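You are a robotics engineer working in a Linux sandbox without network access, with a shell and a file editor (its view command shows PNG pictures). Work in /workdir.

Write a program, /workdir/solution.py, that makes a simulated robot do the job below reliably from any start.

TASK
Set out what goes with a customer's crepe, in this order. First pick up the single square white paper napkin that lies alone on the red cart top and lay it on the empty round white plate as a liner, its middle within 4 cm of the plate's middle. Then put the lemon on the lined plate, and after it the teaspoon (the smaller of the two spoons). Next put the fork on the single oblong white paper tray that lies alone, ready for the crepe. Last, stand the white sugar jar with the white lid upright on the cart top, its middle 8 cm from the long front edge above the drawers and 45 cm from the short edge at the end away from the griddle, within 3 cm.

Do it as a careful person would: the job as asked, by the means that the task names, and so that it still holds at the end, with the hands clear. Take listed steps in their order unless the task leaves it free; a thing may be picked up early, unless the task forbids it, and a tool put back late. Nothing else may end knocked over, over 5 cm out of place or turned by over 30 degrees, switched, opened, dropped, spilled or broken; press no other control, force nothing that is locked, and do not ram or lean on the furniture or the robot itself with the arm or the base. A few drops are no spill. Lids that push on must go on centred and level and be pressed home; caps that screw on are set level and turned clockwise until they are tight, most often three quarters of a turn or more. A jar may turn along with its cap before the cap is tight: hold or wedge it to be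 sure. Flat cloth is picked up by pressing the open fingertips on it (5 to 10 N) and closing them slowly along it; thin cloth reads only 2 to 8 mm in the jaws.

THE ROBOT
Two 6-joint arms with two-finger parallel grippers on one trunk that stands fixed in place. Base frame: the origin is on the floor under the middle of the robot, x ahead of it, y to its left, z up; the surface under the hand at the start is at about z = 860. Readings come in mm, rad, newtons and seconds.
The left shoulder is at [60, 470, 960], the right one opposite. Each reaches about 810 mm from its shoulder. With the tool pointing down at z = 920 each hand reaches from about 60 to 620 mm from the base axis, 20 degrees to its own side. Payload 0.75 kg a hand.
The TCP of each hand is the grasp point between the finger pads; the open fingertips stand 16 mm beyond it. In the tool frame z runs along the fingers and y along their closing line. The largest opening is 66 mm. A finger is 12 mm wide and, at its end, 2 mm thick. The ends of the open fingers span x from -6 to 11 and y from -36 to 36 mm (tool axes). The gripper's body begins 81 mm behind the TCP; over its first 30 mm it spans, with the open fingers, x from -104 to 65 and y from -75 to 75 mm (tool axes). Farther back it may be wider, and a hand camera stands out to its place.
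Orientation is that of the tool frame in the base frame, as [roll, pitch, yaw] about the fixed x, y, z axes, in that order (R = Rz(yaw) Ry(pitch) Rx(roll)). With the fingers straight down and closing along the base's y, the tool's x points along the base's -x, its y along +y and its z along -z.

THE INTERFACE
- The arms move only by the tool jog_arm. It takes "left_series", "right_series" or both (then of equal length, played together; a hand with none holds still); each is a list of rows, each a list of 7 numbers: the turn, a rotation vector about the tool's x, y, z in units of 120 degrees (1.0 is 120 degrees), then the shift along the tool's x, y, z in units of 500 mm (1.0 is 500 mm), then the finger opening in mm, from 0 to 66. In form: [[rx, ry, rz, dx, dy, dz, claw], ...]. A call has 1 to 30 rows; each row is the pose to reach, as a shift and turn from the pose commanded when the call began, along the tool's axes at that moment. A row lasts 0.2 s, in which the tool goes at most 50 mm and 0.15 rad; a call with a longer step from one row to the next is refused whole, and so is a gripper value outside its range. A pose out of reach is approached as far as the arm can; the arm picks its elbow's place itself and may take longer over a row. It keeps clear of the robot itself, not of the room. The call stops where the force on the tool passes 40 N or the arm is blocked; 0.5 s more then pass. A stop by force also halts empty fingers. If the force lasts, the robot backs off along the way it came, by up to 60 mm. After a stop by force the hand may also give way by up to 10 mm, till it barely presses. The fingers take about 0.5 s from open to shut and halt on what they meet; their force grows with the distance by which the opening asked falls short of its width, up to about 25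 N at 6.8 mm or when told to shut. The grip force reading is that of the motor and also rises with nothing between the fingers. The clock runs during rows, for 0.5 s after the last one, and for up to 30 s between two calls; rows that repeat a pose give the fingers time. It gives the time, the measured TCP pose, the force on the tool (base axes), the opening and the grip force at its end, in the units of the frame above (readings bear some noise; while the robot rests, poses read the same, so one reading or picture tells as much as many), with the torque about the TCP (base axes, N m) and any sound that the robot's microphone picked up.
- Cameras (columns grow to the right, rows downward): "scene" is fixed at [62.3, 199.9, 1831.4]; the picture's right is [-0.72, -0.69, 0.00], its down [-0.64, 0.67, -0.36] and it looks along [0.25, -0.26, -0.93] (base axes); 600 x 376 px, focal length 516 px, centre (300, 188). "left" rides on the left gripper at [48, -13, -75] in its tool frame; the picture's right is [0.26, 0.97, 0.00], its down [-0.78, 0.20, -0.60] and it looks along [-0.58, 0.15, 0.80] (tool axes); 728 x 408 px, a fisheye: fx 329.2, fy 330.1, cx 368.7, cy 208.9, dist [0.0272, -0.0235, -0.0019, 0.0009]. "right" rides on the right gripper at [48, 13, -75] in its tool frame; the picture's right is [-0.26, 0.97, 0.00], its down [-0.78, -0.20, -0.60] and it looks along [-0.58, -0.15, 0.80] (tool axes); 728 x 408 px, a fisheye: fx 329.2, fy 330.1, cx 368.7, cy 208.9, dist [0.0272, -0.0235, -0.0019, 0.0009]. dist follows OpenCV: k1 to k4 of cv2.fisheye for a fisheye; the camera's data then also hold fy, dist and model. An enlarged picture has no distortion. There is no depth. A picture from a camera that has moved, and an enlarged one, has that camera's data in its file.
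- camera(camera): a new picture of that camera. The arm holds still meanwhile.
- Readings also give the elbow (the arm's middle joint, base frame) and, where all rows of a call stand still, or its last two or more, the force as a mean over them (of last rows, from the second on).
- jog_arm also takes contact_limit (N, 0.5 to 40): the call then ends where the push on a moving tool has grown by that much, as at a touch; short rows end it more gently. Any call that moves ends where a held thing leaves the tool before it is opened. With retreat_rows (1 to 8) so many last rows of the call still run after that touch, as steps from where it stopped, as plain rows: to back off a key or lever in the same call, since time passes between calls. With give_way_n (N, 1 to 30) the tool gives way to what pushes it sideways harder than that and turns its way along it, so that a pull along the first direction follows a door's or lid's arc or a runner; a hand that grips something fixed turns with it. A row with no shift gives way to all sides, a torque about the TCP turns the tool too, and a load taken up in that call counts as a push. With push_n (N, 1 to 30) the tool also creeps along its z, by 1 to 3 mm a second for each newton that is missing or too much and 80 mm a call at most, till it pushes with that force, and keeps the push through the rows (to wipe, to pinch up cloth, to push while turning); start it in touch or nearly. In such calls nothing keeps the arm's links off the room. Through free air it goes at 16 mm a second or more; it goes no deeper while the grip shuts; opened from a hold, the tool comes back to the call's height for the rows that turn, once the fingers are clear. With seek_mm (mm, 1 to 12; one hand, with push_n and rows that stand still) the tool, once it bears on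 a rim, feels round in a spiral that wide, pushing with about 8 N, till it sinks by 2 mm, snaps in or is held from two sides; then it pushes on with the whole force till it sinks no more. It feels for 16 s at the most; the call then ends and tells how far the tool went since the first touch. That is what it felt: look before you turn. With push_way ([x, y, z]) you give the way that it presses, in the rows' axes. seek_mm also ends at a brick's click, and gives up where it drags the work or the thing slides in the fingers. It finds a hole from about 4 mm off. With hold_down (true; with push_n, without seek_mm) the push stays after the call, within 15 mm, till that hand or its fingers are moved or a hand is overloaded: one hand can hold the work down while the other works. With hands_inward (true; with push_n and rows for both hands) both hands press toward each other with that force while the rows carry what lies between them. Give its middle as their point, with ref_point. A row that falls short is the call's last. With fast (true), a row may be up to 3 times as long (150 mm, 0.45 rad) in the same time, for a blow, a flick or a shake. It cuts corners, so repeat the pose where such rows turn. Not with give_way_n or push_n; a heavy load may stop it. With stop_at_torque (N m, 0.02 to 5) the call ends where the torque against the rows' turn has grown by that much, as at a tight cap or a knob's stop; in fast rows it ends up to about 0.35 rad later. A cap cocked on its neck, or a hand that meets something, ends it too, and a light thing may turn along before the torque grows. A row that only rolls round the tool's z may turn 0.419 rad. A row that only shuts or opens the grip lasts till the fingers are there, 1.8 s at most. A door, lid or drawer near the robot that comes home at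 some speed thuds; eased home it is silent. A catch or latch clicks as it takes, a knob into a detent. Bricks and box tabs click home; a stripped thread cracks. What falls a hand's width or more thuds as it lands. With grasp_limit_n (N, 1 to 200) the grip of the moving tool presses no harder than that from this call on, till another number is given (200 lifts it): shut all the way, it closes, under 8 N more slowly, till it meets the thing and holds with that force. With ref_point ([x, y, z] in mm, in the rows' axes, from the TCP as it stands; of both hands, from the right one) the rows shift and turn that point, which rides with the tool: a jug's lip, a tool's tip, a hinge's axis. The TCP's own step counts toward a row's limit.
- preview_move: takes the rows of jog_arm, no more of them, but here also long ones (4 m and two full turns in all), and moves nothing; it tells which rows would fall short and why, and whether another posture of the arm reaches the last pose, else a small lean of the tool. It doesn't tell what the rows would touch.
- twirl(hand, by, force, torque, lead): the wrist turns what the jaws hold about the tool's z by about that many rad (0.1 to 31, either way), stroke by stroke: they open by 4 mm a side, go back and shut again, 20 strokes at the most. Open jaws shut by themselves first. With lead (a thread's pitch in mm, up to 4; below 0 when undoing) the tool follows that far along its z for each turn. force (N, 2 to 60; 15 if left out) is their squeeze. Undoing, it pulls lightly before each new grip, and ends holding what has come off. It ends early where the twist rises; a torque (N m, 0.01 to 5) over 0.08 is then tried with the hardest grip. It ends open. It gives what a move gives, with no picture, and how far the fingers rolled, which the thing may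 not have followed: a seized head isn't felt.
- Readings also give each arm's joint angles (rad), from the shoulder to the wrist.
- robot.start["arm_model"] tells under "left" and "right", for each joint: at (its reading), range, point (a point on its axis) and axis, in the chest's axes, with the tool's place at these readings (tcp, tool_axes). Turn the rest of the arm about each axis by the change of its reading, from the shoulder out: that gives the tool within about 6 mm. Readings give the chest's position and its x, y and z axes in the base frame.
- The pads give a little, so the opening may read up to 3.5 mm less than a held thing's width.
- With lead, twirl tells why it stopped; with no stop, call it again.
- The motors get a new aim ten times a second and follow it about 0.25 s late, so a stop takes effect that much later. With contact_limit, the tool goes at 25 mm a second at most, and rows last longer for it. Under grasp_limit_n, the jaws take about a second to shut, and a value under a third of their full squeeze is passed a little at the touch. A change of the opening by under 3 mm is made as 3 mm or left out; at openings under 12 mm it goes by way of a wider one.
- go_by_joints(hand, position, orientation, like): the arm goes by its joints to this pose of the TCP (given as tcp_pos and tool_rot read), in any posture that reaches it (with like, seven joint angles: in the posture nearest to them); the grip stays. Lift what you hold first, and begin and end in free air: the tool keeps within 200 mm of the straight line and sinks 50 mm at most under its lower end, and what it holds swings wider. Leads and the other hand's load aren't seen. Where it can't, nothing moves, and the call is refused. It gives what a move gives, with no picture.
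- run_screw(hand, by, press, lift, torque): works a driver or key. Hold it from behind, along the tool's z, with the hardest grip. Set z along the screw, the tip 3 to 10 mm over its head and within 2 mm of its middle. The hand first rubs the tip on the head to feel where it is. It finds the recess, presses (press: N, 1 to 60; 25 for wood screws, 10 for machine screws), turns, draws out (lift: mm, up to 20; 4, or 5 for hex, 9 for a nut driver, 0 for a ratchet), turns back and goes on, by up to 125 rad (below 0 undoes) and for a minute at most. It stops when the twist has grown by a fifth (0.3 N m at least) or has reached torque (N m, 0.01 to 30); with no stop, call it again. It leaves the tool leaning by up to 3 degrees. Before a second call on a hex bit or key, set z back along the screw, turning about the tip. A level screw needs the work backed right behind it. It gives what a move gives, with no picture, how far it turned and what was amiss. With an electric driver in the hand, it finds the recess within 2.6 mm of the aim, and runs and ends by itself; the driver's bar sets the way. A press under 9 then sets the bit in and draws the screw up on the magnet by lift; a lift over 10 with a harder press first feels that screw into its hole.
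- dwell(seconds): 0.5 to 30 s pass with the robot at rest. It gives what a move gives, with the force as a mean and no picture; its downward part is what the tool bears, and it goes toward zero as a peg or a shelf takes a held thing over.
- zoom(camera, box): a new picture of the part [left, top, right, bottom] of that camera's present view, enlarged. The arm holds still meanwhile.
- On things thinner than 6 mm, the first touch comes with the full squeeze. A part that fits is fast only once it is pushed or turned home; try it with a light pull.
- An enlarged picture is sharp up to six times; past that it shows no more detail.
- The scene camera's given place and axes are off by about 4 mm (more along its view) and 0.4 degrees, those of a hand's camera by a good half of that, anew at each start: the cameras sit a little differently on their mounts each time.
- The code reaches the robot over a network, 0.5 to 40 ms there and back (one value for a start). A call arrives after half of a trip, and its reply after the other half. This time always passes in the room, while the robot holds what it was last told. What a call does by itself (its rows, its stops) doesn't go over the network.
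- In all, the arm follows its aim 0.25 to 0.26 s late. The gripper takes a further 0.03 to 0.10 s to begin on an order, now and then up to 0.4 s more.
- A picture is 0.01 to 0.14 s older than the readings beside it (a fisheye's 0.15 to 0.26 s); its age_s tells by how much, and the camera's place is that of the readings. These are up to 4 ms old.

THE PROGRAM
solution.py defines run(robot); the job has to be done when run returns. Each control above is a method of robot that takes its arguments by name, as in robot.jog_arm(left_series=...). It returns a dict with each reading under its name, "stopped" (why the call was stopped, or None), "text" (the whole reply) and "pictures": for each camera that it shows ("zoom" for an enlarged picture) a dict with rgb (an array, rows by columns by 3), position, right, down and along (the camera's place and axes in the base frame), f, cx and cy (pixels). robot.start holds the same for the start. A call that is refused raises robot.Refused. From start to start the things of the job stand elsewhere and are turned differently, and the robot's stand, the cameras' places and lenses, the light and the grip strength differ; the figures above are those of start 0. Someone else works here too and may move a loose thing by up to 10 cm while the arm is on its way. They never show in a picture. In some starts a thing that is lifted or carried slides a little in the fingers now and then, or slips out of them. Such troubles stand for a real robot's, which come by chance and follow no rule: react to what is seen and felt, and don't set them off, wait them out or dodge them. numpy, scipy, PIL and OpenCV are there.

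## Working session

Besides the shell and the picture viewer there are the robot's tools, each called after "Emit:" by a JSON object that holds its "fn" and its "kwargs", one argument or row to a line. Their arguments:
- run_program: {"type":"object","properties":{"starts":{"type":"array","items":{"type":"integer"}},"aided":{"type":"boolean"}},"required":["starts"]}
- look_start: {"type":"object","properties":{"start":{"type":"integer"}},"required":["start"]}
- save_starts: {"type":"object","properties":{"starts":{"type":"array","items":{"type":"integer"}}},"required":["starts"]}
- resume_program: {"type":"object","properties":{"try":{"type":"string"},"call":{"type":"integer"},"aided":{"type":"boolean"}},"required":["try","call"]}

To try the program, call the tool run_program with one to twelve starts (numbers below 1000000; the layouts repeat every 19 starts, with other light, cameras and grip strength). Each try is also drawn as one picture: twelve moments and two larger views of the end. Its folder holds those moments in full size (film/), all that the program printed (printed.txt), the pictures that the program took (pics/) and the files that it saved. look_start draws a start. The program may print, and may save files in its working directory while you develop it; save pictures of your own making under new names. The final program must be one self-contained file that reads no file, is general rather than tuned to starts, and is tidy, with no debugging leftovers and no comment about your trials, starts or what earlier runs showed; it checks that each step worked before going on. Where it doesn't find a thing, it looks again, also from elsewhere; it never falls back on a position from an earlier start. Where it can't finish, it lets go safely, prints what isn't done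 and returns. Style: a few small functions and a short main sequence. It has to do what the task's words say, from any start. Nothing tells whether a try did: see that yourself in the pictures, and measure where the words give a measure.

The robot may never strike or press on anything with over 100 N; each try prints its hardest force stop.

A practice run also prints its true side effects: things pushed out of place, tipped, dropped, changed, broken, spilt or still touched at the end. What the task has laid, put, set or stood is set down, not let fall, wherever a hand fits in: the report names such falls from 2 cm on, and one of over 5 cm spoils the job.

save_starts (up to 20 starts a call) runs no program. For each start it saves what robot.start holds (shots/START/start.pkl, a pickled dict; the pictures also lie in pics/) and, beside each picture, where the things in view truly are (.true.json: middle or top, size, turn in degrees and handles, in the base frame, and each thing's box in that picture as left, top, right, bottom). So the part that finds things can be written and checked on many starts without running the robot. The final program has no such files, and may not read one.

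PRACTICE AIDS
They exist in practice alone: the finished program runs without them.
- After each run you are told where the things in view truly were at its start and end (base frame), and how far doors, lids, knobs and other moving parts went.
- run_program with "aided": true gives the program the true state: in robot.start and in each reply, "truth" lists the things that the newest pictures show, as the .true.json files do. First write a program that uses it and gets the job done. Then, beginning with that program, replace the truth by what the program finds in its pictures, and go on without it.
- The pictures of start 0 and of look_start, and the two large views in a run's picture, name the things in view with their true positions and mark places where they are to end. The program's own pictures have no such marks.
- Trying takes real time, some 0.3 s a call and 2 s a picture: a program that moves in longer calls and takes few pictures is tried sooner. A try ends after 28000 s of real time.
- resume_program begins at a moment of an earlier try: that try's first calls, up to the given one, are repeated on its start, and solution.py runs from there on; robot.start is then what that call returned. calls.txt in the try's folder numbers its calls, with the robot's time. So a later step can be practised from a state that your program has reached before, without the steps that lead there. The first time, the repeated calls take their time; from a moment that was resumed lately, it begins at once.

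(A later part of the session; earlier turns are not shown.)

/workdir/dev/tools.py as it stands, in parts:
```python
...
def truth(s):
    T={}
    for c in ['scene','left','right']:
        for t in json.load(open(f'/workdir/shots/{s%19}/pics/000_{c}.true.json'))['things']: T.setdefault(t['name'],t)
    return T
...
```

View /workdir/tmp/a.png

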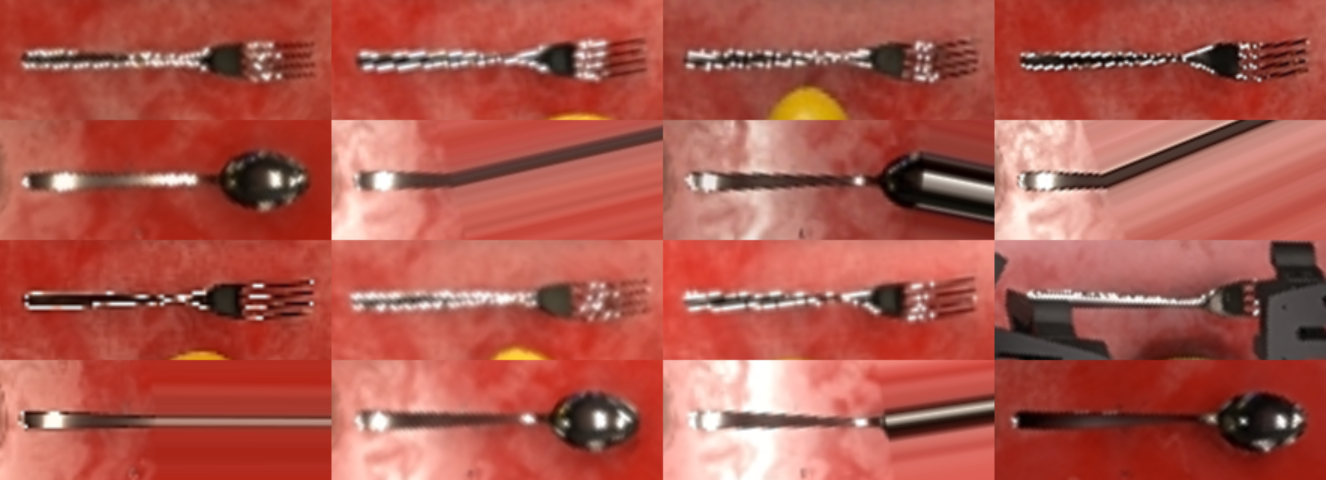

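```bash
cd /workdir; ls; ls dev src tmp runs; cat src/1_head.py src/2_see.py
```

```text
dev
pics
runs
shots
solution.py
src
start0
tmp
dev:
__pycache__
base.py
base2.py
e1.py
e2.py
e3.py
e4.py
e5.py
mont.py
spy.py
tools.py

runs:
002_start0
003_start0
003_start19
004_start2
005_start15
005_start3
005_start7
007_start1
007_start11
007_start17
007_start4
007_start5
007_start7

src:
1_head.py
2_see.py

tmp:
a.png
f1.py
f2.py
f3.py
f4.py
f5.py
f6.py
fit_1.png
fit_10.png
fit_11.png
fit_12.png
fit_13.png
fit_14.png
fit_15.png
fit_16.png
fit_17.png
fit_18.png
fit_2.png
fit_21.png
fit_22.png
fit_23.png
fit_24.png
fit_25.png
fit_26.png
fit_27.png
fit_29.png
fit_3.png
fit_30.png
fit_31.png
fit_32.png
fit_4.png
fit_5.png
fit_6.png
fit_7.png
fit_8.png
fit_9.png
fit_left0.png
fit_left1.png
fit_left10.png
fit_left11.png
fit_left12.png
fit_left13.png
fit_left14.png
fit_left15.png
fit_left16.png
fit_left17.png
fit_left18.png
fit_left19.png
fit_left2.png
fit_left3.png
fit_left4.png
fit_left5.png
fit_left6.png
fit_left7.png
fit_left8.png
fit_left9.png
fit_right0.png
fit_right1.png
fit_right10.png
fit_right11.png
fit_right12.png
fit_right13.png
fit_right14.png
fit_right15.png
fit_right16.png
fit_right17.png
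fit_right18.png
fit_right19.png
fit_right2.png
fit_right3.png
fit_right4.png
fit_right5.png
fit_right6.png
fit_right7.png
fit_right8.png
fit_right9.png
m0.png
m12.png
m18.png
m6.png
p1.py
p2.py
p3.py
p4.py
sum.py
"""Set out a napkin, a lemon, a teaspoon, a fork and the sugar jar on the crepe cart.

The fixed camera finds the things and checks each step. A hand's own camera first finds the
hand's true pose from the outlines of the white dishes, then finds the thing again from close by.
Lengths are in mm and angles in rad, in the base frame.
"""
from collections import namedtuple
from itertools import product

import cv2
import numpy as np
from scipy.ndimage import gaussian_filter, map_coordinates
from scipy.optimize import least_squares
from scipy.spatial import cKDTree
from scipy.spatial.transform import Rotation

TOP = 860.0  # height of the cart top
UP = np.array([0.0, 0.0, 1.0])
DEG = np.pi / 180


class Trouble(Exception):
    """A step did not go as planned; the job looks again before it goes on."""


def turn(vector):
    return Rotation.from_rotvec(vector).as_matrix()


def turn_vector(matrix):
    return Rotation.from_matrix(matrix).as_rotvec()


def toward(yaw):
    return np.array([np.cos(yaw), np.sin(yaw), 0.0])


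def apart(a, b):
    """Distance of two points as seen from above."""
    return float(np.hypot(a[0] - b[0], a[1] - b[1]))


# ---------------------------------------------------------------- pictures

def camera_axes(pic):
    return np.array([pic["right"], pic["down"], pic["along"]], float).T


def project(pic, points):
    """Pixel (column, row) of base-frame points."""
    x, y, z = np.moveaxis((points - np.asarray(pic["position"])) @ camera_axes(pic), -1, 0)
    if pic.get("model") == "fisheye":
        r = np.hypot(x, y) + 1e-9
        angle = np.arctan2(r, z)
        scale = angle * np.polyval([*pic["dist"][::-1], 1], np.minimum(angle, 1.4) ** 2) / r
    else:
        scale = 1 / np.maximum(z, 1e-3)
    return np.stack([pic["cx"] - 0.5 + pic["f"] * scale * x,
                     pic["cy"] - 0.5 + pic.get("fy", pic["f"]) * scale * y], -1)


def plane_view(pic, middle, half, step, across=(1, 0, 0), down=(0, 1, 0)):
    """The picture laid onto a square in space: its colours, where it is in view, its points."""
    u, v = np.meshgrid(*[np.arange(-(half // step), half // step + 1) * step] * 2)
    points = middle + u[..., None] * across + v[..., None] * down
    pixels = project(pic, points).astype(np.float32)
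    rgb = cv2.remap(pic["rgb"], pixels, None, cv2.INTER_LINEAR, borderMode=cv2.BORDER_REPLICATE)
    in_view = ((pixels > 0) & (pixels < np.array(pic["rgb"].shape[1::-1]) - 1)).all(-1)
    return rgb, in_view, points


def channels(rgb):
    return np.moveaxis(rgb.astype(np.float32), -1, 0)


def pale(rgb, step):
    """White things have little red tint, and even in glare they are paler than what is around."""
    r, g, b = channels(rgb)
    white = np.clip((np.minimum(g, b) / (r + 1) - 0.3) / 0.55, 0, 1) * np.clip(r / 50 - 1, 0, 1)
    paler = np.clip((b - cv2.GaussianBlur(b, (0, 0), 7 / step)) / 16, -1, 1)
    return 0.4 * white + 0.3 * (1 + paler)


def yellow(rgb, step=None):
    r, g, b = channels(rgb)
    return np.clip(((np.minimum(r, g) - b) / (r + 20) - 0.15) / 0.3, 0, 1)


def steel(rgb, step):
    """Cutlery is darker or greyer than what lies around it."""
    r, g, _ = channels(rgb)
    r0, g0, _ = channels(cv2.medianBlur(rgb, int(28 / step) * 2 + 1))
    darker = (1 - r / (r0 + 1) - 0.12) / 0.4
    greyer = ((r0 - g0 - r + g) / np.maximum(r0 - g0, 90) - 0.3) / 0.5
    return np.clip(np.maximum(darker, greyer), 0, 1)


# ---------------------------------------------------------------- things

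def oval(length, width):
    a = np.linspace(0, 2 * np.pi, 48, endpoint=False)
    return np.stack([length / 2 * np.cos(a), width / 2 * np.sin(a)], 1)


def mirrored(*side):
    """Outline of a thing that is symmetric about its length, from (x, half width) pairs."""
    side = np.array(side, float)
    return np.concatenate([side * [1, -1], side[::-1]])


# outline about the middle, its height over the cart top, colour, turn that repeats it, least score
Kind = namedtuple("Kind", "outline height colour period least")
TEASPOON = mirrored((-70, 3), (-62, 4.5), (15, 2.5), (24, 4), (32, 11), (45, 14.5), (60, 11.5), (70, 3))
KINDS = {
    "plate": Kind(oval(199, 199), 19, pale, 0, 0.3),
    "platter": Kind(oval(300, 300), 16, pale, 0, 0.2),
    "tray": Kind(mirrored((-90, 43), (-83, 50), (83, 50), (90, 43)), 8, pale, np.pi, 0.3),
    "napkin": Kind(mirrored((-60.5, 60.5), (60.5, 60.5)), 0, pale, np.pi / 2, 0.3),
    "jar": Kind(oval(67, 67), 146, pale, 0, 0.2),
    "lemon": Kind(oval(78, 58), 28, yellow, np.pi, 0.5),
    "teaspoon": Kind(TEASPOON, 8, steel, 2 * np.pi, 0.4),
    "tablespoon": Kind(TEASPOON * 1.4, 10, steel, 2 * np.pi, 0.4),
    "fork": Kind(mirrored((-97, 4), (-88, 5), (15, 3), (36, 11), (60, 12.5), (97, 11)),
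                 10, steel, 2 * np.pi, 0.35),
}
Thing = namedtuple("Thing", "name place yaw score whole")


def outline_of(thing):
    """Points along a thing's outline in space, and their outward directions."""
    corners = np.pad(KINDS[thing.name].outline, ((0, 0), (0, 1))) @ turn(UP * thing.yaw).T
    points, outward = [], []
    for a, b in zip(corners, np.roll(corners, -1, 0)):
        length = apart(a, b)
        count = int(np.ceil(length / 9))
        points += [thing.place + a + (b - a) * (i + 0.5) / count for i in range(count)]
        outward += [np.cross(b - a, UP) / length] * count
    return np.array(points), np.array(outward)


def stencil(outline, yaw, step):
    """Weights that add up what is inside an outline and take off the band just outside it."""
    half = int((np.hypot(*outline.T).max() + 10) / step)
    fine = np.zeros((6 * half + 3,) * 2, np.uint8)
    corners = outline @ turn(UP * yaw)[:2, :2].T * 3 / step + 3 * half + 1
    cv2.fillPoly(fine, [np.round(corners * 16).astype(np.int32)], 1, shift=4)
    depth = cv2.distanceTransform(fine, cv2.DIST_L2, 5) * step / 3
    gap = cv2.distanceTransform(1 - fine, cv2.DIST_L2, 5) * step / 3
    inside = (fine > 0) * (0.1 + np.exp(-depth / 4))
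    outside = (gap > 0) * (gap < 8) * 1.0
    weights = inside / inside.sum() - outside / outside.sum()
    return 9 * cv2.resize(weights.astype(np.float32), (2 * half + 1,) * 2, interpolation=cv2.INTER_AREA)


def wholeness(colour, middle, step, thing):
    """How clearly the two faintest of eight parts of a thing's outline show."""
    points, outward = outline_of(thing)

    def at(offsets):
        spots = (points + np.multiply.outer(offsets, outward) - middle) / step + len(colour) // 2
        return map_coordinates(colour, [spots[..., 1], spots[..., 0]], order=1)

    contrast = at([-1.5, -3, -5]).max(0) - at([4, 6, 8]).mean(0)
    side = np.round((np.arctan2(outward[:, 1], outward[:, 0]) - thing.yaw) / (np.pi / 2)) % 4
    part = 2 * side + (np.cross(points - thing.place, outward)[:, 2] > 0)
    return float(np.mean(sorted(contrast[part == k].mean() for k in set(part))[:2]))


def match(pic, name, around, reach, yaws, step, count=1):
    """The places within reach of a point where a thing's shape fits best, with their turns."""
    kind = KINDS[name]
    middle = around + UP * kind.height
    rgb, in_view, points = plane_view(pic, middle, reach + np.hypot(*kind.outline.T).max() + 16, step)
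    colour = kind.colour(rgb, step) * in_view
    scores = np.array([cv2.filter2D(colour, -1, stencil(kind.outline, yaw, step)) for yaw in yaws])
    best = np.where(np.linalg.norm(points - middle, axis=-1) <= reach, scores.max(0), -1)
    found = []
    for _ in range(count):
        at = np.unravel_index(best.argmax(), best.shape)
        thing = Thing(name, points[at], yaws[scores[:, at[0], at[1]].argmax()], best[at], 0)
        found.append(thing._replace(whole=wholeness(colour, middle, step, thing)))
        best[np.linalg.norm(points - points[at], axis=-1) < 30] = -1
    return found


def foot(thing):
    return thing.place - UP * KINDS[thing.name].height


def search(pic, name, around, reach, count=5):
    period = KINDS[name].period
    yaws = np.arange(0, period, 5 * DEG) if period else [0]
    return [refine(pic, thing) for thing in match(pic, name, around, reach, yaws, 2.5, count)]


def refine(pic, thing, reach=5, swing=3):
    yaws = thing.yaw + np.linspace(-swing, swing, 7) * DEG if KINDS[thing.name].period else [0]
    return match(pic, thing.name, foot(thing), reach, yaws, 1.0)[0]
```

```bash
cd /workdir; cat dev/tools.py dev/base2.py dev/e4.py dev/spy.py dev/mont.py
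```

```text
import numpy as np, cv2, pickle, json
from scipy.spatial.transform import Rotation as Rot
from scipy.ndimage import map_coordinates, gaussian_filter
from scipy.optimize import least_squares
def rotv(v): return Rot.from_rotvec(np.asarray(v,float)).as_matrix()
def rvec(R): return Rot.from_matrix(R).as_rotvec()
def axes(pic):
    A=np.array([pic['right'],pic['down'],pic['along']],float).T
    u,_,v=np.linalg.svd(A); return u@v
def project(pic,P,pos=None,A=None):
    pos=np.array(pic['position']) if pos is None else pos; A=axes(pic) if A is None else A
    c=(np.asarray(P,float)-pos)@A
    if 'dist' in pic:
        r=np.hypot(c[...,0],c[...,1])+1e-9; th=np.arctan2(r,c[...,2]); k=pic['dist']; t=np.minimum(th,1.4)
        s=th*(1+k[0]*t**2+k[1]*t**4+k[2]*t**6+k[3]*t**8)/r
    else: s=1/c[...,2]
    return np.stack([pic['cx']+pic['f']*s*c[...,0],pic['cy']+pic.get('fy',pic['f'])*s*c[...,1]],-1)
def truth(s):
    T={}
    for c in ['scene','left','right']:
        for t in json.load(open(f'/workdir/shots/{s%19}/pics/000_{c}.true.json'))['things']: T.setdefault(t['name'],t)
    return T
def outlines(T):
    """points and outward normals of the pale things"""
    P=[];N=[];I=[]
    a=np.linspace(0,2*np.pi,90,endpoint=False); n=np.stack([np.cos(a),np.sin(a),0*a],1)
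    c=np.array(T['side plate']['centre']); P.append(c+[0,0,9]+n*[98.5,100,0]);N.append(n);I+= [0]*90
    P.append(c+[140,-510,6]+n*150);N.append(n);I+=[1]*90
    k=np.array(T['paper napkin']['corners']); m=k.mean(0)
    for i in range(4):
        t=np.linspace(.08,.92,12)[:,None]; P.append(k[i]*(1-t)+k[(i+1)%4]*t); o=(k[i]+k[(i+1)%4])/2-m; N.append(np.tile(o/np.linalg.norm(o),(12,1)));I+=[2]*12
    m=np.array(T['paper tray']['centre'])+[0,0,4]
    for o,e in (([50,0,0],[0,75,0]),([-50,0,0],[0,75,0]),([0,90,0],[35,0,0]),([0,-90,0],[35,0,0])):
        t=np.linspace(-1,1,12)[:,None]; P.append(m+o+t*np.array(e)); N.append(np.tile(np.array(o)/np.linalg.norm(o),(12,1)));I+=[3]*12
    return np.concatenate(P),np.concatenate(N),np.array(I)
def fitpose(pic,P,N,prior=(8,.06),show=None):
    rgb=pic['rgb'].astype(float); r,g,b=rgb.transpose(2,0,1)
    white=gaussian_filter(np.clip(2*np.minimum(g,b)-r,0,None),.7); red=gaussian_filter(r-np.maximum(g,b),.7)
    p0,A0=np.array(pic['position']),axes(pic); piv=p0+A0[:,2]*85
    def pose(x): R=rotv(x[3:]); return piv+x[:3]+R@(p0-piv),R@A0
    x=np.zeros(6); H,W=r.shape
    for reach in (40,30,20,10,6,4,3):
        u=project(pic,P,*pose(x)); tn=project(pic,P+np.cross(N,[0,0,1]),*pose(x))-u; n=tn[:,::-1]*[1,-1]; n/=np.linalg.norm(n,axis=1)[:,None]
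        n*=np.sign(((project(pic,P+N,*pose(x))-u)*n).sum(1))[:,None]
        t=np.arange(-reach-3,reach+3.1,.5); S=u[:,None]+t[None,:,None]*n[:,None]
        w=map_coordinates(white,[S[...,1],S[...,0]],order=1,cval=np.nan); rd=map_coordinates(red,[S[...,1],S[...,0]],order=1,cval=np.nan)
        e=w[:,4:-8]-w[:,8:-4]; e=np.where((rd[:,12:]>20)&(w[:,:-12]>80)&(rd[:,:-12]<45),e,0); e=np.nan_to_num(e)
        j=e.argmax(1); ok=e.max(1)>30; d=t[6:-6][j]; tg=u+d[:,None]*n
        def res(x): return np.r_[((project(pic,P[ok],*pose(x))-tg[ok])*n[ok]).sum(1),x[:3]/prior[0],x[3:]/prior[1]]
        sol=least_squares(res,x,loss='cauchy',f_scale=max(1,reach/4),x_scale=[1,1,1,.005,.005,.005]); x=sol.x
    rr=res(x)[:-6]; J=sol.jac; sd=np.sqrt(np.diag(np.linalg.inv(J.T@J)))
    if show:
        im=pic['rgb'].copy()
        for q in project(pic,P): cv2.circle(im,tuple(int(v) for v in np.clip(q,-9,999)),1,(0,0,255),-1)
        for q in project(pic,P,*pose(x))[ok]: cv2.circle(im,tuple(int(v) for v in q),1,(0,255,0),-1)
        cv2.imwrite(show,im[...,::-1])
    return pose(x),x,ok,rr,sd
def planeview(pic,origin,eu,ev,nu,nv,res,pose=None):
    u,v=np.meshgrid(np.arange(nu)-nu/2,np.arange(nv)-nv/2)
    P=np.asarray(origin,float)+res*(u[...,None]*np.asarray(eu,float)+v[...,None]*np.asarray(ev,float))
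    q=project(pic,P,*(pose or (None,None))).astype(np.float32)
    return cv2.remap(pic['rgb'],q[...,0],q[...,1],cv2.INTER_LINEAR)
def grid(im,step):
    im=im.copy(); h,w=im.shape[:2]
    for k in range(-40,40):
        for x in (int(w/2+k*step),):
            if 0<=x<w: im[::3,x]=(0,255,0) if k else (0,255,255)
        for y in (int(h/2+k*step),):
            if 0<=y<h: im[y,::3]=(0,255,0) if k else (0,255,255)
    return im
def fk(model,q):
    R=np.eye(3); t=np.zeros(3)
    for a,p,d in zip(model['axis'],model['point'],np.asarray(q)-model['at']):
        Q=rotv(np.array(a)*d); t=t+R@(np.array(p)-Q@p); R=R@Q
    return R@model['tcp']+t+[0,0,959.8],R@np.array(model['tool_axes']).T
import sys; sys.path.insert(0,'/workdir/dev')
from tools import *
def tool(yaw=0.,lean=0.,side=0.):
    return rotv([0,0,yaw])@rotv([0,-lean,0])@rotv([side,0,0])@np.diag([-1.,1,-1])
class Arm:
    def __init__(s,robot,side):
        s.robot,s.side=robot,side; s.read(robot.start); s.grip=66; s.cp,s.cR=s.p.copy(),s.R.copy(); s.dp=np.zeros(3); s.dR=np.eye(3)
    def read(s,r):
        s.r=r; k=s.side
        s.p=np.array(r[k+'_tcp_pos']); s.R=Rot.from_euler('xyz',r[k+'_tool_rot']).as_matrix()
        s.q=np.array(r[k+'_joint angles']); s.f=np.array(r[k+'_force']); s.w=r[k+'_gripper_width']
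    def jog(s,p,R,grip=None,step=40.,turn=.12,hold=1,rows=1,**kw):
        g0=s.grip
        if grip is not None: s.grip=grip
        p=np.asarray(p,float)-s.dp; R=s.dR.T@R
        d=s.cR.T@(p-s.cp); w=rvec(s.cR.T@R)
        n=int(min(30-hold,max(rows,np.ceil(np.linalg.norm(d)/step),np.ceil(np.linalg.norm(w)/turn))))
        rr=[[*(w*min(i,n)/n/np.radians(120)),*(d*min(i,n)/n/500),g0+(s.grip-g0)*min(i,n)/n] for i in range(1,n+hold+1)]
        r=s.robot.jog_arm(**{s.side+'_series':[[float(x) for x in row] for row in rr]},**kw)
        s.read(r); s.cp,s.cR=p,R
        note('     off',s.p-p,np.degrees(rvec(s.R@R.T)),'true',s.p+s.dp)
        if r['stopped']: s.cp=s.p.copy()
        return r
    def stay(s,grip=None,**kw): return s.jog(s.cp+s.dp,s.dR@s.cR,grip,**kw)
    def by(s,d,grip=None,**kw): return s.jog(s.cp+s.dp+d,s.dR@s.cR,grip,**kw)
    def look(s,T=None):
        pic=s.robot.camera(camera=s.side)['pictures'][s.side]
        if T:
            P,N,I=outlines(T); (pos,A),x,ok,rr,sd=fitpose(pic,P,N)
            s.dR=A@axes(pic).T; s.dp=pos+s.dR@(s.p-pic['position'])-s.p; note('   fit',s.dp,np.degrees(rvec(s.dR)),sd[:3])
        return pic
def mytruth(robot):
    T={t['name']:t for t in robot.start['truth']}
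    return T
def zoom_at(robot,P,half):
    pic=robot.start['pictures']['scene']; u=project(pic,P); h=half*pic['f']/np.linalg.norm(pic['position']-np.array(P))
    return robot.zoom(camera='scene',box=[float(max(0,u[0]-h*1.6)),float(max(0,u[1]-h)),float(min(600,u[0]+h*1.6)),float(min(376,u[1]+h))])
def run(robot):
    L,Rr=Arm(robot,'left'),Arm(robot,'right'); T=mytruth(robot)
    Rr.jog([40,-230,1120],tool(1.5))
    n=np.array(T['paper napkin']['centre']); pl=np.array(T['side plate']['centre'])
    w0={230:66,280:50,330:36}[int(n[1])]; note('w0',w0)
    L.jog(n+[0,0,120],tool(0),w0); L.look(T)
    L.jog(n+[0,0,30],tool(0),step=20)
    L.jog(n+[0,0,-5],tool(0),contact_limit=5)
    L.stay(rows=4,push_n=7)
    L.stay(0,rows=12,hold=2,push_n=7); L.look()
    L.by([0,0,75],step=15); L.look()
    L.jog([*pl[:2],940],tool(0),step=25); L.look()
    L.jog([*pl[:2],897],tool(0),step=10)
    L.jog([*pl[:2],865],tool(0),contact_limit=4)
    L.stay(rows=4,push_n=7); L.look()
    L.stay(min(66,w0+6),rows=12,hold=2,push_n=7); L.look()
    L.by([0,0,100],step=15); L.look()
    L.jog([40,230,1120],tool(-1.5)); zoom_at(robot,pl,130)

# ---- development only: log every call ----
import pickle as _pk, traceback as _tb, time as _tm
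_LOG=[]; _OUT=open('trace.txt','w')
np.set_printoptions(precision=1,suppress=True,linewidth=200)
def note(*a): print(*a,file=_OUT,flush=True)
class _Spy:
    def __init__(s,robot): s._r=robot; s.start=robot.start; s.Refused=robot.Refused; s.n=0
    def __getattr__(s,name):
        def call(**kw):
            r=getattr(s._r,name)(**kw); s.n+=1; _LOG.append((name,kw,r))
            extra=[l[:230] for l in r['text'].split('\n') if not l.startswith(('time','left_','right_','chest','taken')) and 'allow a turn' not in l and 'f, cx' not in l]
            k=kw.get('hand') or ('left' if 'left_series' in kw else 'right' if 'right_series' in kw else None)
            opts={a:b for a,b in kw.items() if 'series' not in a and a not in('hand','like','orientation')}
            if k and k+'_tcp_pos' in r: note(s.n,'%.1f'%r['time'],k[0],name[:3],np.array(r[k+'_tcp_pos']),'F',np.array(r[k+'_force']),'w',r[k+'_gripper_width'],r[k+'_gripper_force'],'q',np.degrees(r[k+'_joint angles'])[[3,4,5,6]].round().astype(int),opts or '',extra or '')
            else: note(s.n,name,opts,extra or '')
            return r
        return call
_run=run
def run(robot):
    try: _run(_Spy(robot))
    finally: _pk.dump((robot.start,_LOG),open('log.pkl','wb'))
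import sys,os
from PIL import Image,ImageDraw
out=sys.argv[1]; cols=int(sys.argv[2]); w=int(sys.argv[3]); fs=sys.argv[4:]
ims=[]
for f in fs:
    i=Image.open(f).convert('RGB')
    if f.endswith(('left.png','right.png')): i=i.rotate(180)
    i=i.resize((w,round(i.height*w/i.width)),Image.LANCZOS); ImageDraw.Draw(i).text((3,3),f.replace('runs/','').replace('pics/','').replace('.png',''),fill=(0,255,0)); ims.append(i)
h=max(i.height for i in ims)
M=Image.new('RGB',(w*cols,h*((len(ims)+cols-1)//cols)))
for k,i in enumerate(ims): M.paste(i,((k%cols)*w,(k//cols)*h))
M.save(out)
```

View /workdir/start0/pics/000_scene.png

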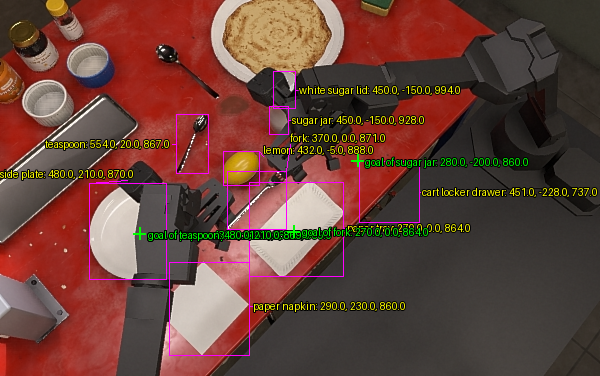

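```bash
cd /workdir; python -c "
import json
d=json.load(open('shots/0/pics/000_scene.true.json'))
for k,v in d.items():
    if k!='things': print(k,v)
for t in d['things']: print(t)
"; cat tmp/p1.py tmp/p4.py; ls runs/007_start1 runs/007_start1/pics; cat dev/e5.py
```

```text
time_s 0.0
{'name': 'paper napkin', 'centre': [290.0, 230.0, 860.0], 'corners': [[353.0, 172.0, 860.0], [348.0, 293.0, 860.0], [227.0, 288.0, 860.0], [232.0, 167.0, 860.0]], 'top_z': 860.0, 'own_corners': [[227.0, 288.0, 860.0], [232.0, 167.0, 860.0], [353.0, 172.0, 860.0], [348.0, 293.0, 860.0]], 'lies_open': 1.0, 'box': [169, 262, 249, 355]}
{'name': 'side plate', 'centre': [480.0, 210.0, 870.0], 'size': [200.0, 197.0, 20.0], 'yaw': -90.0, 'tilt': 0, 'foot_top_z': [860.0, 880.0], 'box': [89, 183, 166, 279]}
{'name': 'lemon', 'centre': [432.0, -5.0, 888.0], 'size': [84.0, 58.0, 57.0], 'yaw': -95.0, 'tilt': 0, 'foot_top_z': [860.0, 917.0], 'box': [223, 151, 259, 185]}
{'name': 'teaspoon', 'centre': [554.0, 20.0, 867.0], 'size': [140.0, 29.0, 14.0], 'yaw': -67.0, 'tilt': 0, 'foot_top_z': [860.0, 874.0], 'handles': [[546.0, 38.0, 867.0]], 'box': [176, 114, 208, 173]}
{'name': 'fork', 'centre': [370.0, 0.0, 871.0], 'size': [195.0, 25.0, 22.0], 'yaw': -90.0, 'tilt': 0, 'foot_top_z': [860.0, 882.0], 'handles': [[370.0, 27.0, 867.0]], 'box': [227, 171, 286, 229]}
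{'name': 'paper tray', 'centre': [270.0, 0.0, 864.0], 'size': [100.0, 180.0, 8.0], 'yaw': 0.0, 'tilt': 0, 'foot_top_z': [860.0, 868.0], 'box': [249, 182, 343, 276]}
{'name': 'sugar jar', 'centre': [450.0, -150.0, 928.0], 'size': [64.0, 64.0, 135.0], 'yaw': -90.0, 'tilt': 0, 'foot_top_z': [860.0, 995.0], 'box': [269, 106, 288, 134]}
{'name': 'cart front strip', 'top': [320.0, 490.0, 860.0], 'size': [2200.0, 240.0], 'yaw': -90.0}
{'name': 'white sugar lid', 'centre': [450.0, -150.0, 994.0], 'size': [67.0, 67.0, 31.0], 'yaw': -90.0, 'tilt': 0, 'foot_top_z': [979.0, 1010.0], 'box': [273, 71, 295, 108]}
{'name': 'cart locker drawer', 'centre': [451.0, -228.0, 737.0], 'handles': [[207.0, -228.0, 756.0]], 'moves': 'slides', 'axis': [-1.0, 0.0, 0.0], 'now': 0.0, 'shut_open': [0.0, 475.0], 'box': [359, 161, 419, 222]}
import sys,pickle,json,time; sys.path.insert(0,'/workdir/dev')
from tools import truth
exec(open('src/1_head.py').read()+open('src/2_see.py').read())
np.set_printoptions(precision=2,suppress=True,linewidth=200)
N={'plate':'side plate','tray':'paper tray','napkin':'paper napkin','jar':'sugar jar','lemon':'lemon','teaspoon':'teaspoon','fork':'fork'}
pics=[(s,[r for n,k,r in pickle.load(open(f'runs/007_start{s}/log.pkl','rb'))[1] if n=='camera'][0]['pictures']['scene']) for s in (1,4,5,7,11,17)]
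pics+=[(s,pickle.load(open(f'shots/{s}/start.pkl','rb'))['pictures']['scene']) for s in list(range(20,40))+[0,2,3,8,9,10,12,13,14,15,16,18,19]]
def evaluate(names,score=lambda pic,t:t.score):
  for n in names:
    good=[];bad=[]
    for s,pic in pics:
        T=truth(s); c=T[N[n]]['centre']
        F=search(pic,n,np.array((450,80,TOP)),380); a=[t for t in F if apart(t.place,c)<19]; b=[t for t in F if apart(t.place,c)>=19]
        good.append(max([score(pic,t) for t in a]+[-1])); bad.append(max(score(pic,t) for t in b))
    good=np.array(good); bad=np.array(bad); m=good-bad; o=np.argsort(m)[:7]
    print(n,'good',np.percentile(good,[10,25,50]),'bad',np.percentile(bad,[50,90,100]),'worst',[(pics[i][0],round(good[i].item(),2),round(bad[i].item(),2)) for i in o])
exec(open('tmp/p1.py').read())
old=steel
def steel2(rgb,step):
    k=int(3/step)*2+1
    return cv2.morphologyEx(old(rgb,step),cv2.MORPH_CLOSE,cv2.getStructuringElement(cv2.MORPH_ELLIPSE,(k,k)))
def wholeness(colour, middle, step, thing):
    points, outward = outline_of(thing)
    def at(offsets):
        spots = (points + np.multiply.outer(offsets, outward) - middle) / step + len(colour) // 2
        return map_coordinates(colour, [spots[..., 1], spots[..., 0]], order=1)
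    contrast = at([-1.5, -3, -5]).max(0) - at([4, 6, 8]).mean(0)
    side = np.round((np.arctan2(outward[:, 1], outward[:, 0]) - thing.yaw) / (np.pi / 2)) % 4
    part = 2 * side + (np.cross(points - thing.place, outward)[:, 2] > 0)
    return np.array([contrast[part == k].mean() for k in sorted(set(part))])
for n in ('fork','teaspoon','tablespoon'): KINDS[n]=KINDS[n]._replace(colour=steel2)
acc=[]
for s,pic in pics[:7]+[pics[26]]:
    T=truth(s); c=np.array(T['fork']['centre'])*[1,1,0]+UP*TOP
    a=search(pic,'fork',c,18,1)[0]; b=search(pic,'fork',c+[330,-90,0],60,1)[0]; d=search(pic,'tablespoon',c+[330,-90,0],60,1)[0]; e=search(pic,'tablespoon',c,30,1)[0]
    print(s,'%.2f'%a.score,a.whole,'| on tbsp %.2f'%b.score,b.whole,'tbsp %.2f'%d.score,d.place[:2]-c[:2],'on fork %.2f'%e.score)
    acc.append(np.vstack([plane_view(pic,t.place,110,1,toward(t.yaw),toward(t.yaw+np.pi/2))[0][70:150] for t in (a,d)]))
cv2.imwrite('tmp/a.png',cv2.resize(np.vstack([np.hstack(acc[:4]),np.hstack(acc[4:])]),None,fx=1.5,fy=1.5)[...,::-1])
runs/007_start1:
calls.txt
film
film.png
log.pkl
pics
printed.txt
solution.py
trace.txt

runs/007_start1/pics:
000_left.json
000_left.png
000_right.json
000_right.png
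000_scene.json
000_scene.png
004_scene.json
004_scene.png
005_zoom.json
005_zoom.png
006_zoom.json
006_zoom.png
007_zoom.json
007_zoom.png
008_zoom.json
008_zoom.png
def run(robot):
    L,Rr=Arm(robot,'left'),Arm(robot,'right')
    Rr.jog([40,-230,1120],tool(1.5)); L.jog([40,230,1120],tool(-1.5))
    robot.camera(camera='scene')
    for x in (0,300):
        for y in (0,188): robot.zoom(camera='scene',box=[x,y,x+300,y+188])
```

```bash
cd /workdir; python dev/mont.py tmp/a.png 2 700 runs/007_start{1,4,5,7,11,17}/pics/004_scene.png; python - <<'E'
import sys; sys.path.insert(0,'dev')
from tools import *
for s in range(19):
    T=truth(s); o=np.array(T['paper napkin']['centre'])-[290,230,860]
    g=lambda n:(np.array(T[n]['centre'])-o)[:2].astype(int).tolist()+[T[n]['yaw']] if n in T else None
    print(s,o[:2],'lemon',g('lemon'),'tsp',g('teaspoon'),'fork',g('fork'),'jar',g('sugar jar'),'plate',g('side plate'),'tray',g('paper tray'))
E
```

```text
0 [0. 0.] lemon [432, -5, -95.0] tsp [554, 20, -67.0] fork [370, 0, -90.0] jar [450, -150, -90.0] plate [480, 210, -90.0] tray [270, 0, 0.0]
1 [ 0. 50.] lemon [448, 28, 45.0] tsp [584, -7, 164.0] fork [370, 0, -90.0] jar [450, -150, -90.0] plate [480, 210, -90.0] tray [270, 0, 0.0]
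2 [ 0. 50.] lemon [439, 48, -102.0] tsp [558, 20, 138.0] fork [370, 0, -90.0] jar [450, -150, -90.0] plate [480, 210, -90.0] tray [270, 0, 0.0]
3 [  0. 100.] lemon [442, -16, 93.0] tsp [601, -8, -10.0] fork [370, 0, -90.0] jar [450, -150, -90.0] plate [480, 210, -90.0] tray [270, 0, 0.0]
4 [  0. 100.] lemon [440, -50, -85.0] tsp [538, -30, -117.0] fork [370, 0, -90.0] jar [450, -150, -90.0] plate [480, 210, -90.0] tray [270, 0, 0.0]
5 [0. 0.] lemon [439, 15, 179.0] tsp [593, -36, 3.0] fork [370, 0, -90.0] jar [450, -150, -90.0] plate [480, 210, -90.0] tray [270, 0, 0.0]
6 [  0. 100.] lemon [438, 39, 66.0] tsp [575, -8, 13.0] fork [370, 0, -90.0] jar [450, -150, -90.0] plate [480, 210, -90.0] tray [270, 0, 0.0]
7 [ 0. 50.] lemon [450, 0, -90.0] tsp [552, -16, -83.0] fork [370, 0, -90.0] jar [450, -150, -90.0] plate [480, 210, -90.0] tray [270, 0, 0.0]
8 [  0. 100.] lemon [437, -50, 2.0] tsp [670, 7, -177.0] fork [370, 0, -90.0] jar [450, -150, -90.0] plate [480, 210, -90.0] tray [270, 0, 0.0]
9 [ 0. 50.] lemon [444, -40, 102.0] tsp [607, -18, 9.0] fork [370, 0, -90.0] jar [450, -150, -90.0] plate [480, 210, -90.0] tray [270, 0, 0.0]
10 [0. 0.] lemon [443, -58, 165.0] tsp [608, -5, -30.0] fork [370, 0, -90.0] jar [450, -150, -90.0] plate [480, 210, -90.0] tray [270, 0, 0.0]
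11 [ 0. 50.] lemon [441, -12, -115.0] tsp [553, 27, 117.0] fork [370, 0, -90.0] jar [450, -150, -90.0] plate [480, 210, -90.0] tray [270, 0, 0.0]
12 [ 0. 50.] lemon [439, 36, 4.0] tsp [560, 38, -37.0] fork [370, 0, -90.0] jar [450, -150, -90.0] plate [480, 210, -90.0] tray [270, 0, 0.0]
13 [ 0. 50.] lemon [434, -46, 79.0] tsp [565, 27, 112.0] fork [370, 0, -90.0] jar [450, -150, -90.0] plate [480, 210, -90.0] tray [270, 0, 0.0]
14 [ 50. 100.] lemon [439, -40, 177.0] tsp [536, 37, 15.0] fork [370, 0, -90.0] jar [450, -150, -90.0] plate [480, 210, -90.0] tray [270, 0, 0.0]
15 [0. 0.] lemon [448, -37, -176.0] tsp [575, 7, -42.0] fork [370, 0, -90.0] jar [450, -150, -90.0] plate [480, 210, -90.0] tray [270, 0, 0.0]
16 [ 0. 50.] lemon [447, -3, 132.0] tsp [664, 19, -3.0] fork [370, 0, -90.0] jar [450, -150, -90.0] plate [480, 210, -90.0] tray [270, 0, 0.0]
17 [ 50. 100.] lemon [450, -15, 159.0] tsp [599, 10, 176.0] fork [370, 0, -90.0] jar [450, -150, -90.0] plate [480, 210, -90.0] tray [270, 0, 0.0]
18 [  0. 100.] lemon [448, 33, 39.0] tsp [584, -27, 170.0] fork [370, 0, -90.0] jar [450, -150, -90.0] plate [480, 210, -90.0] tray [270, 0, 0.0]
```

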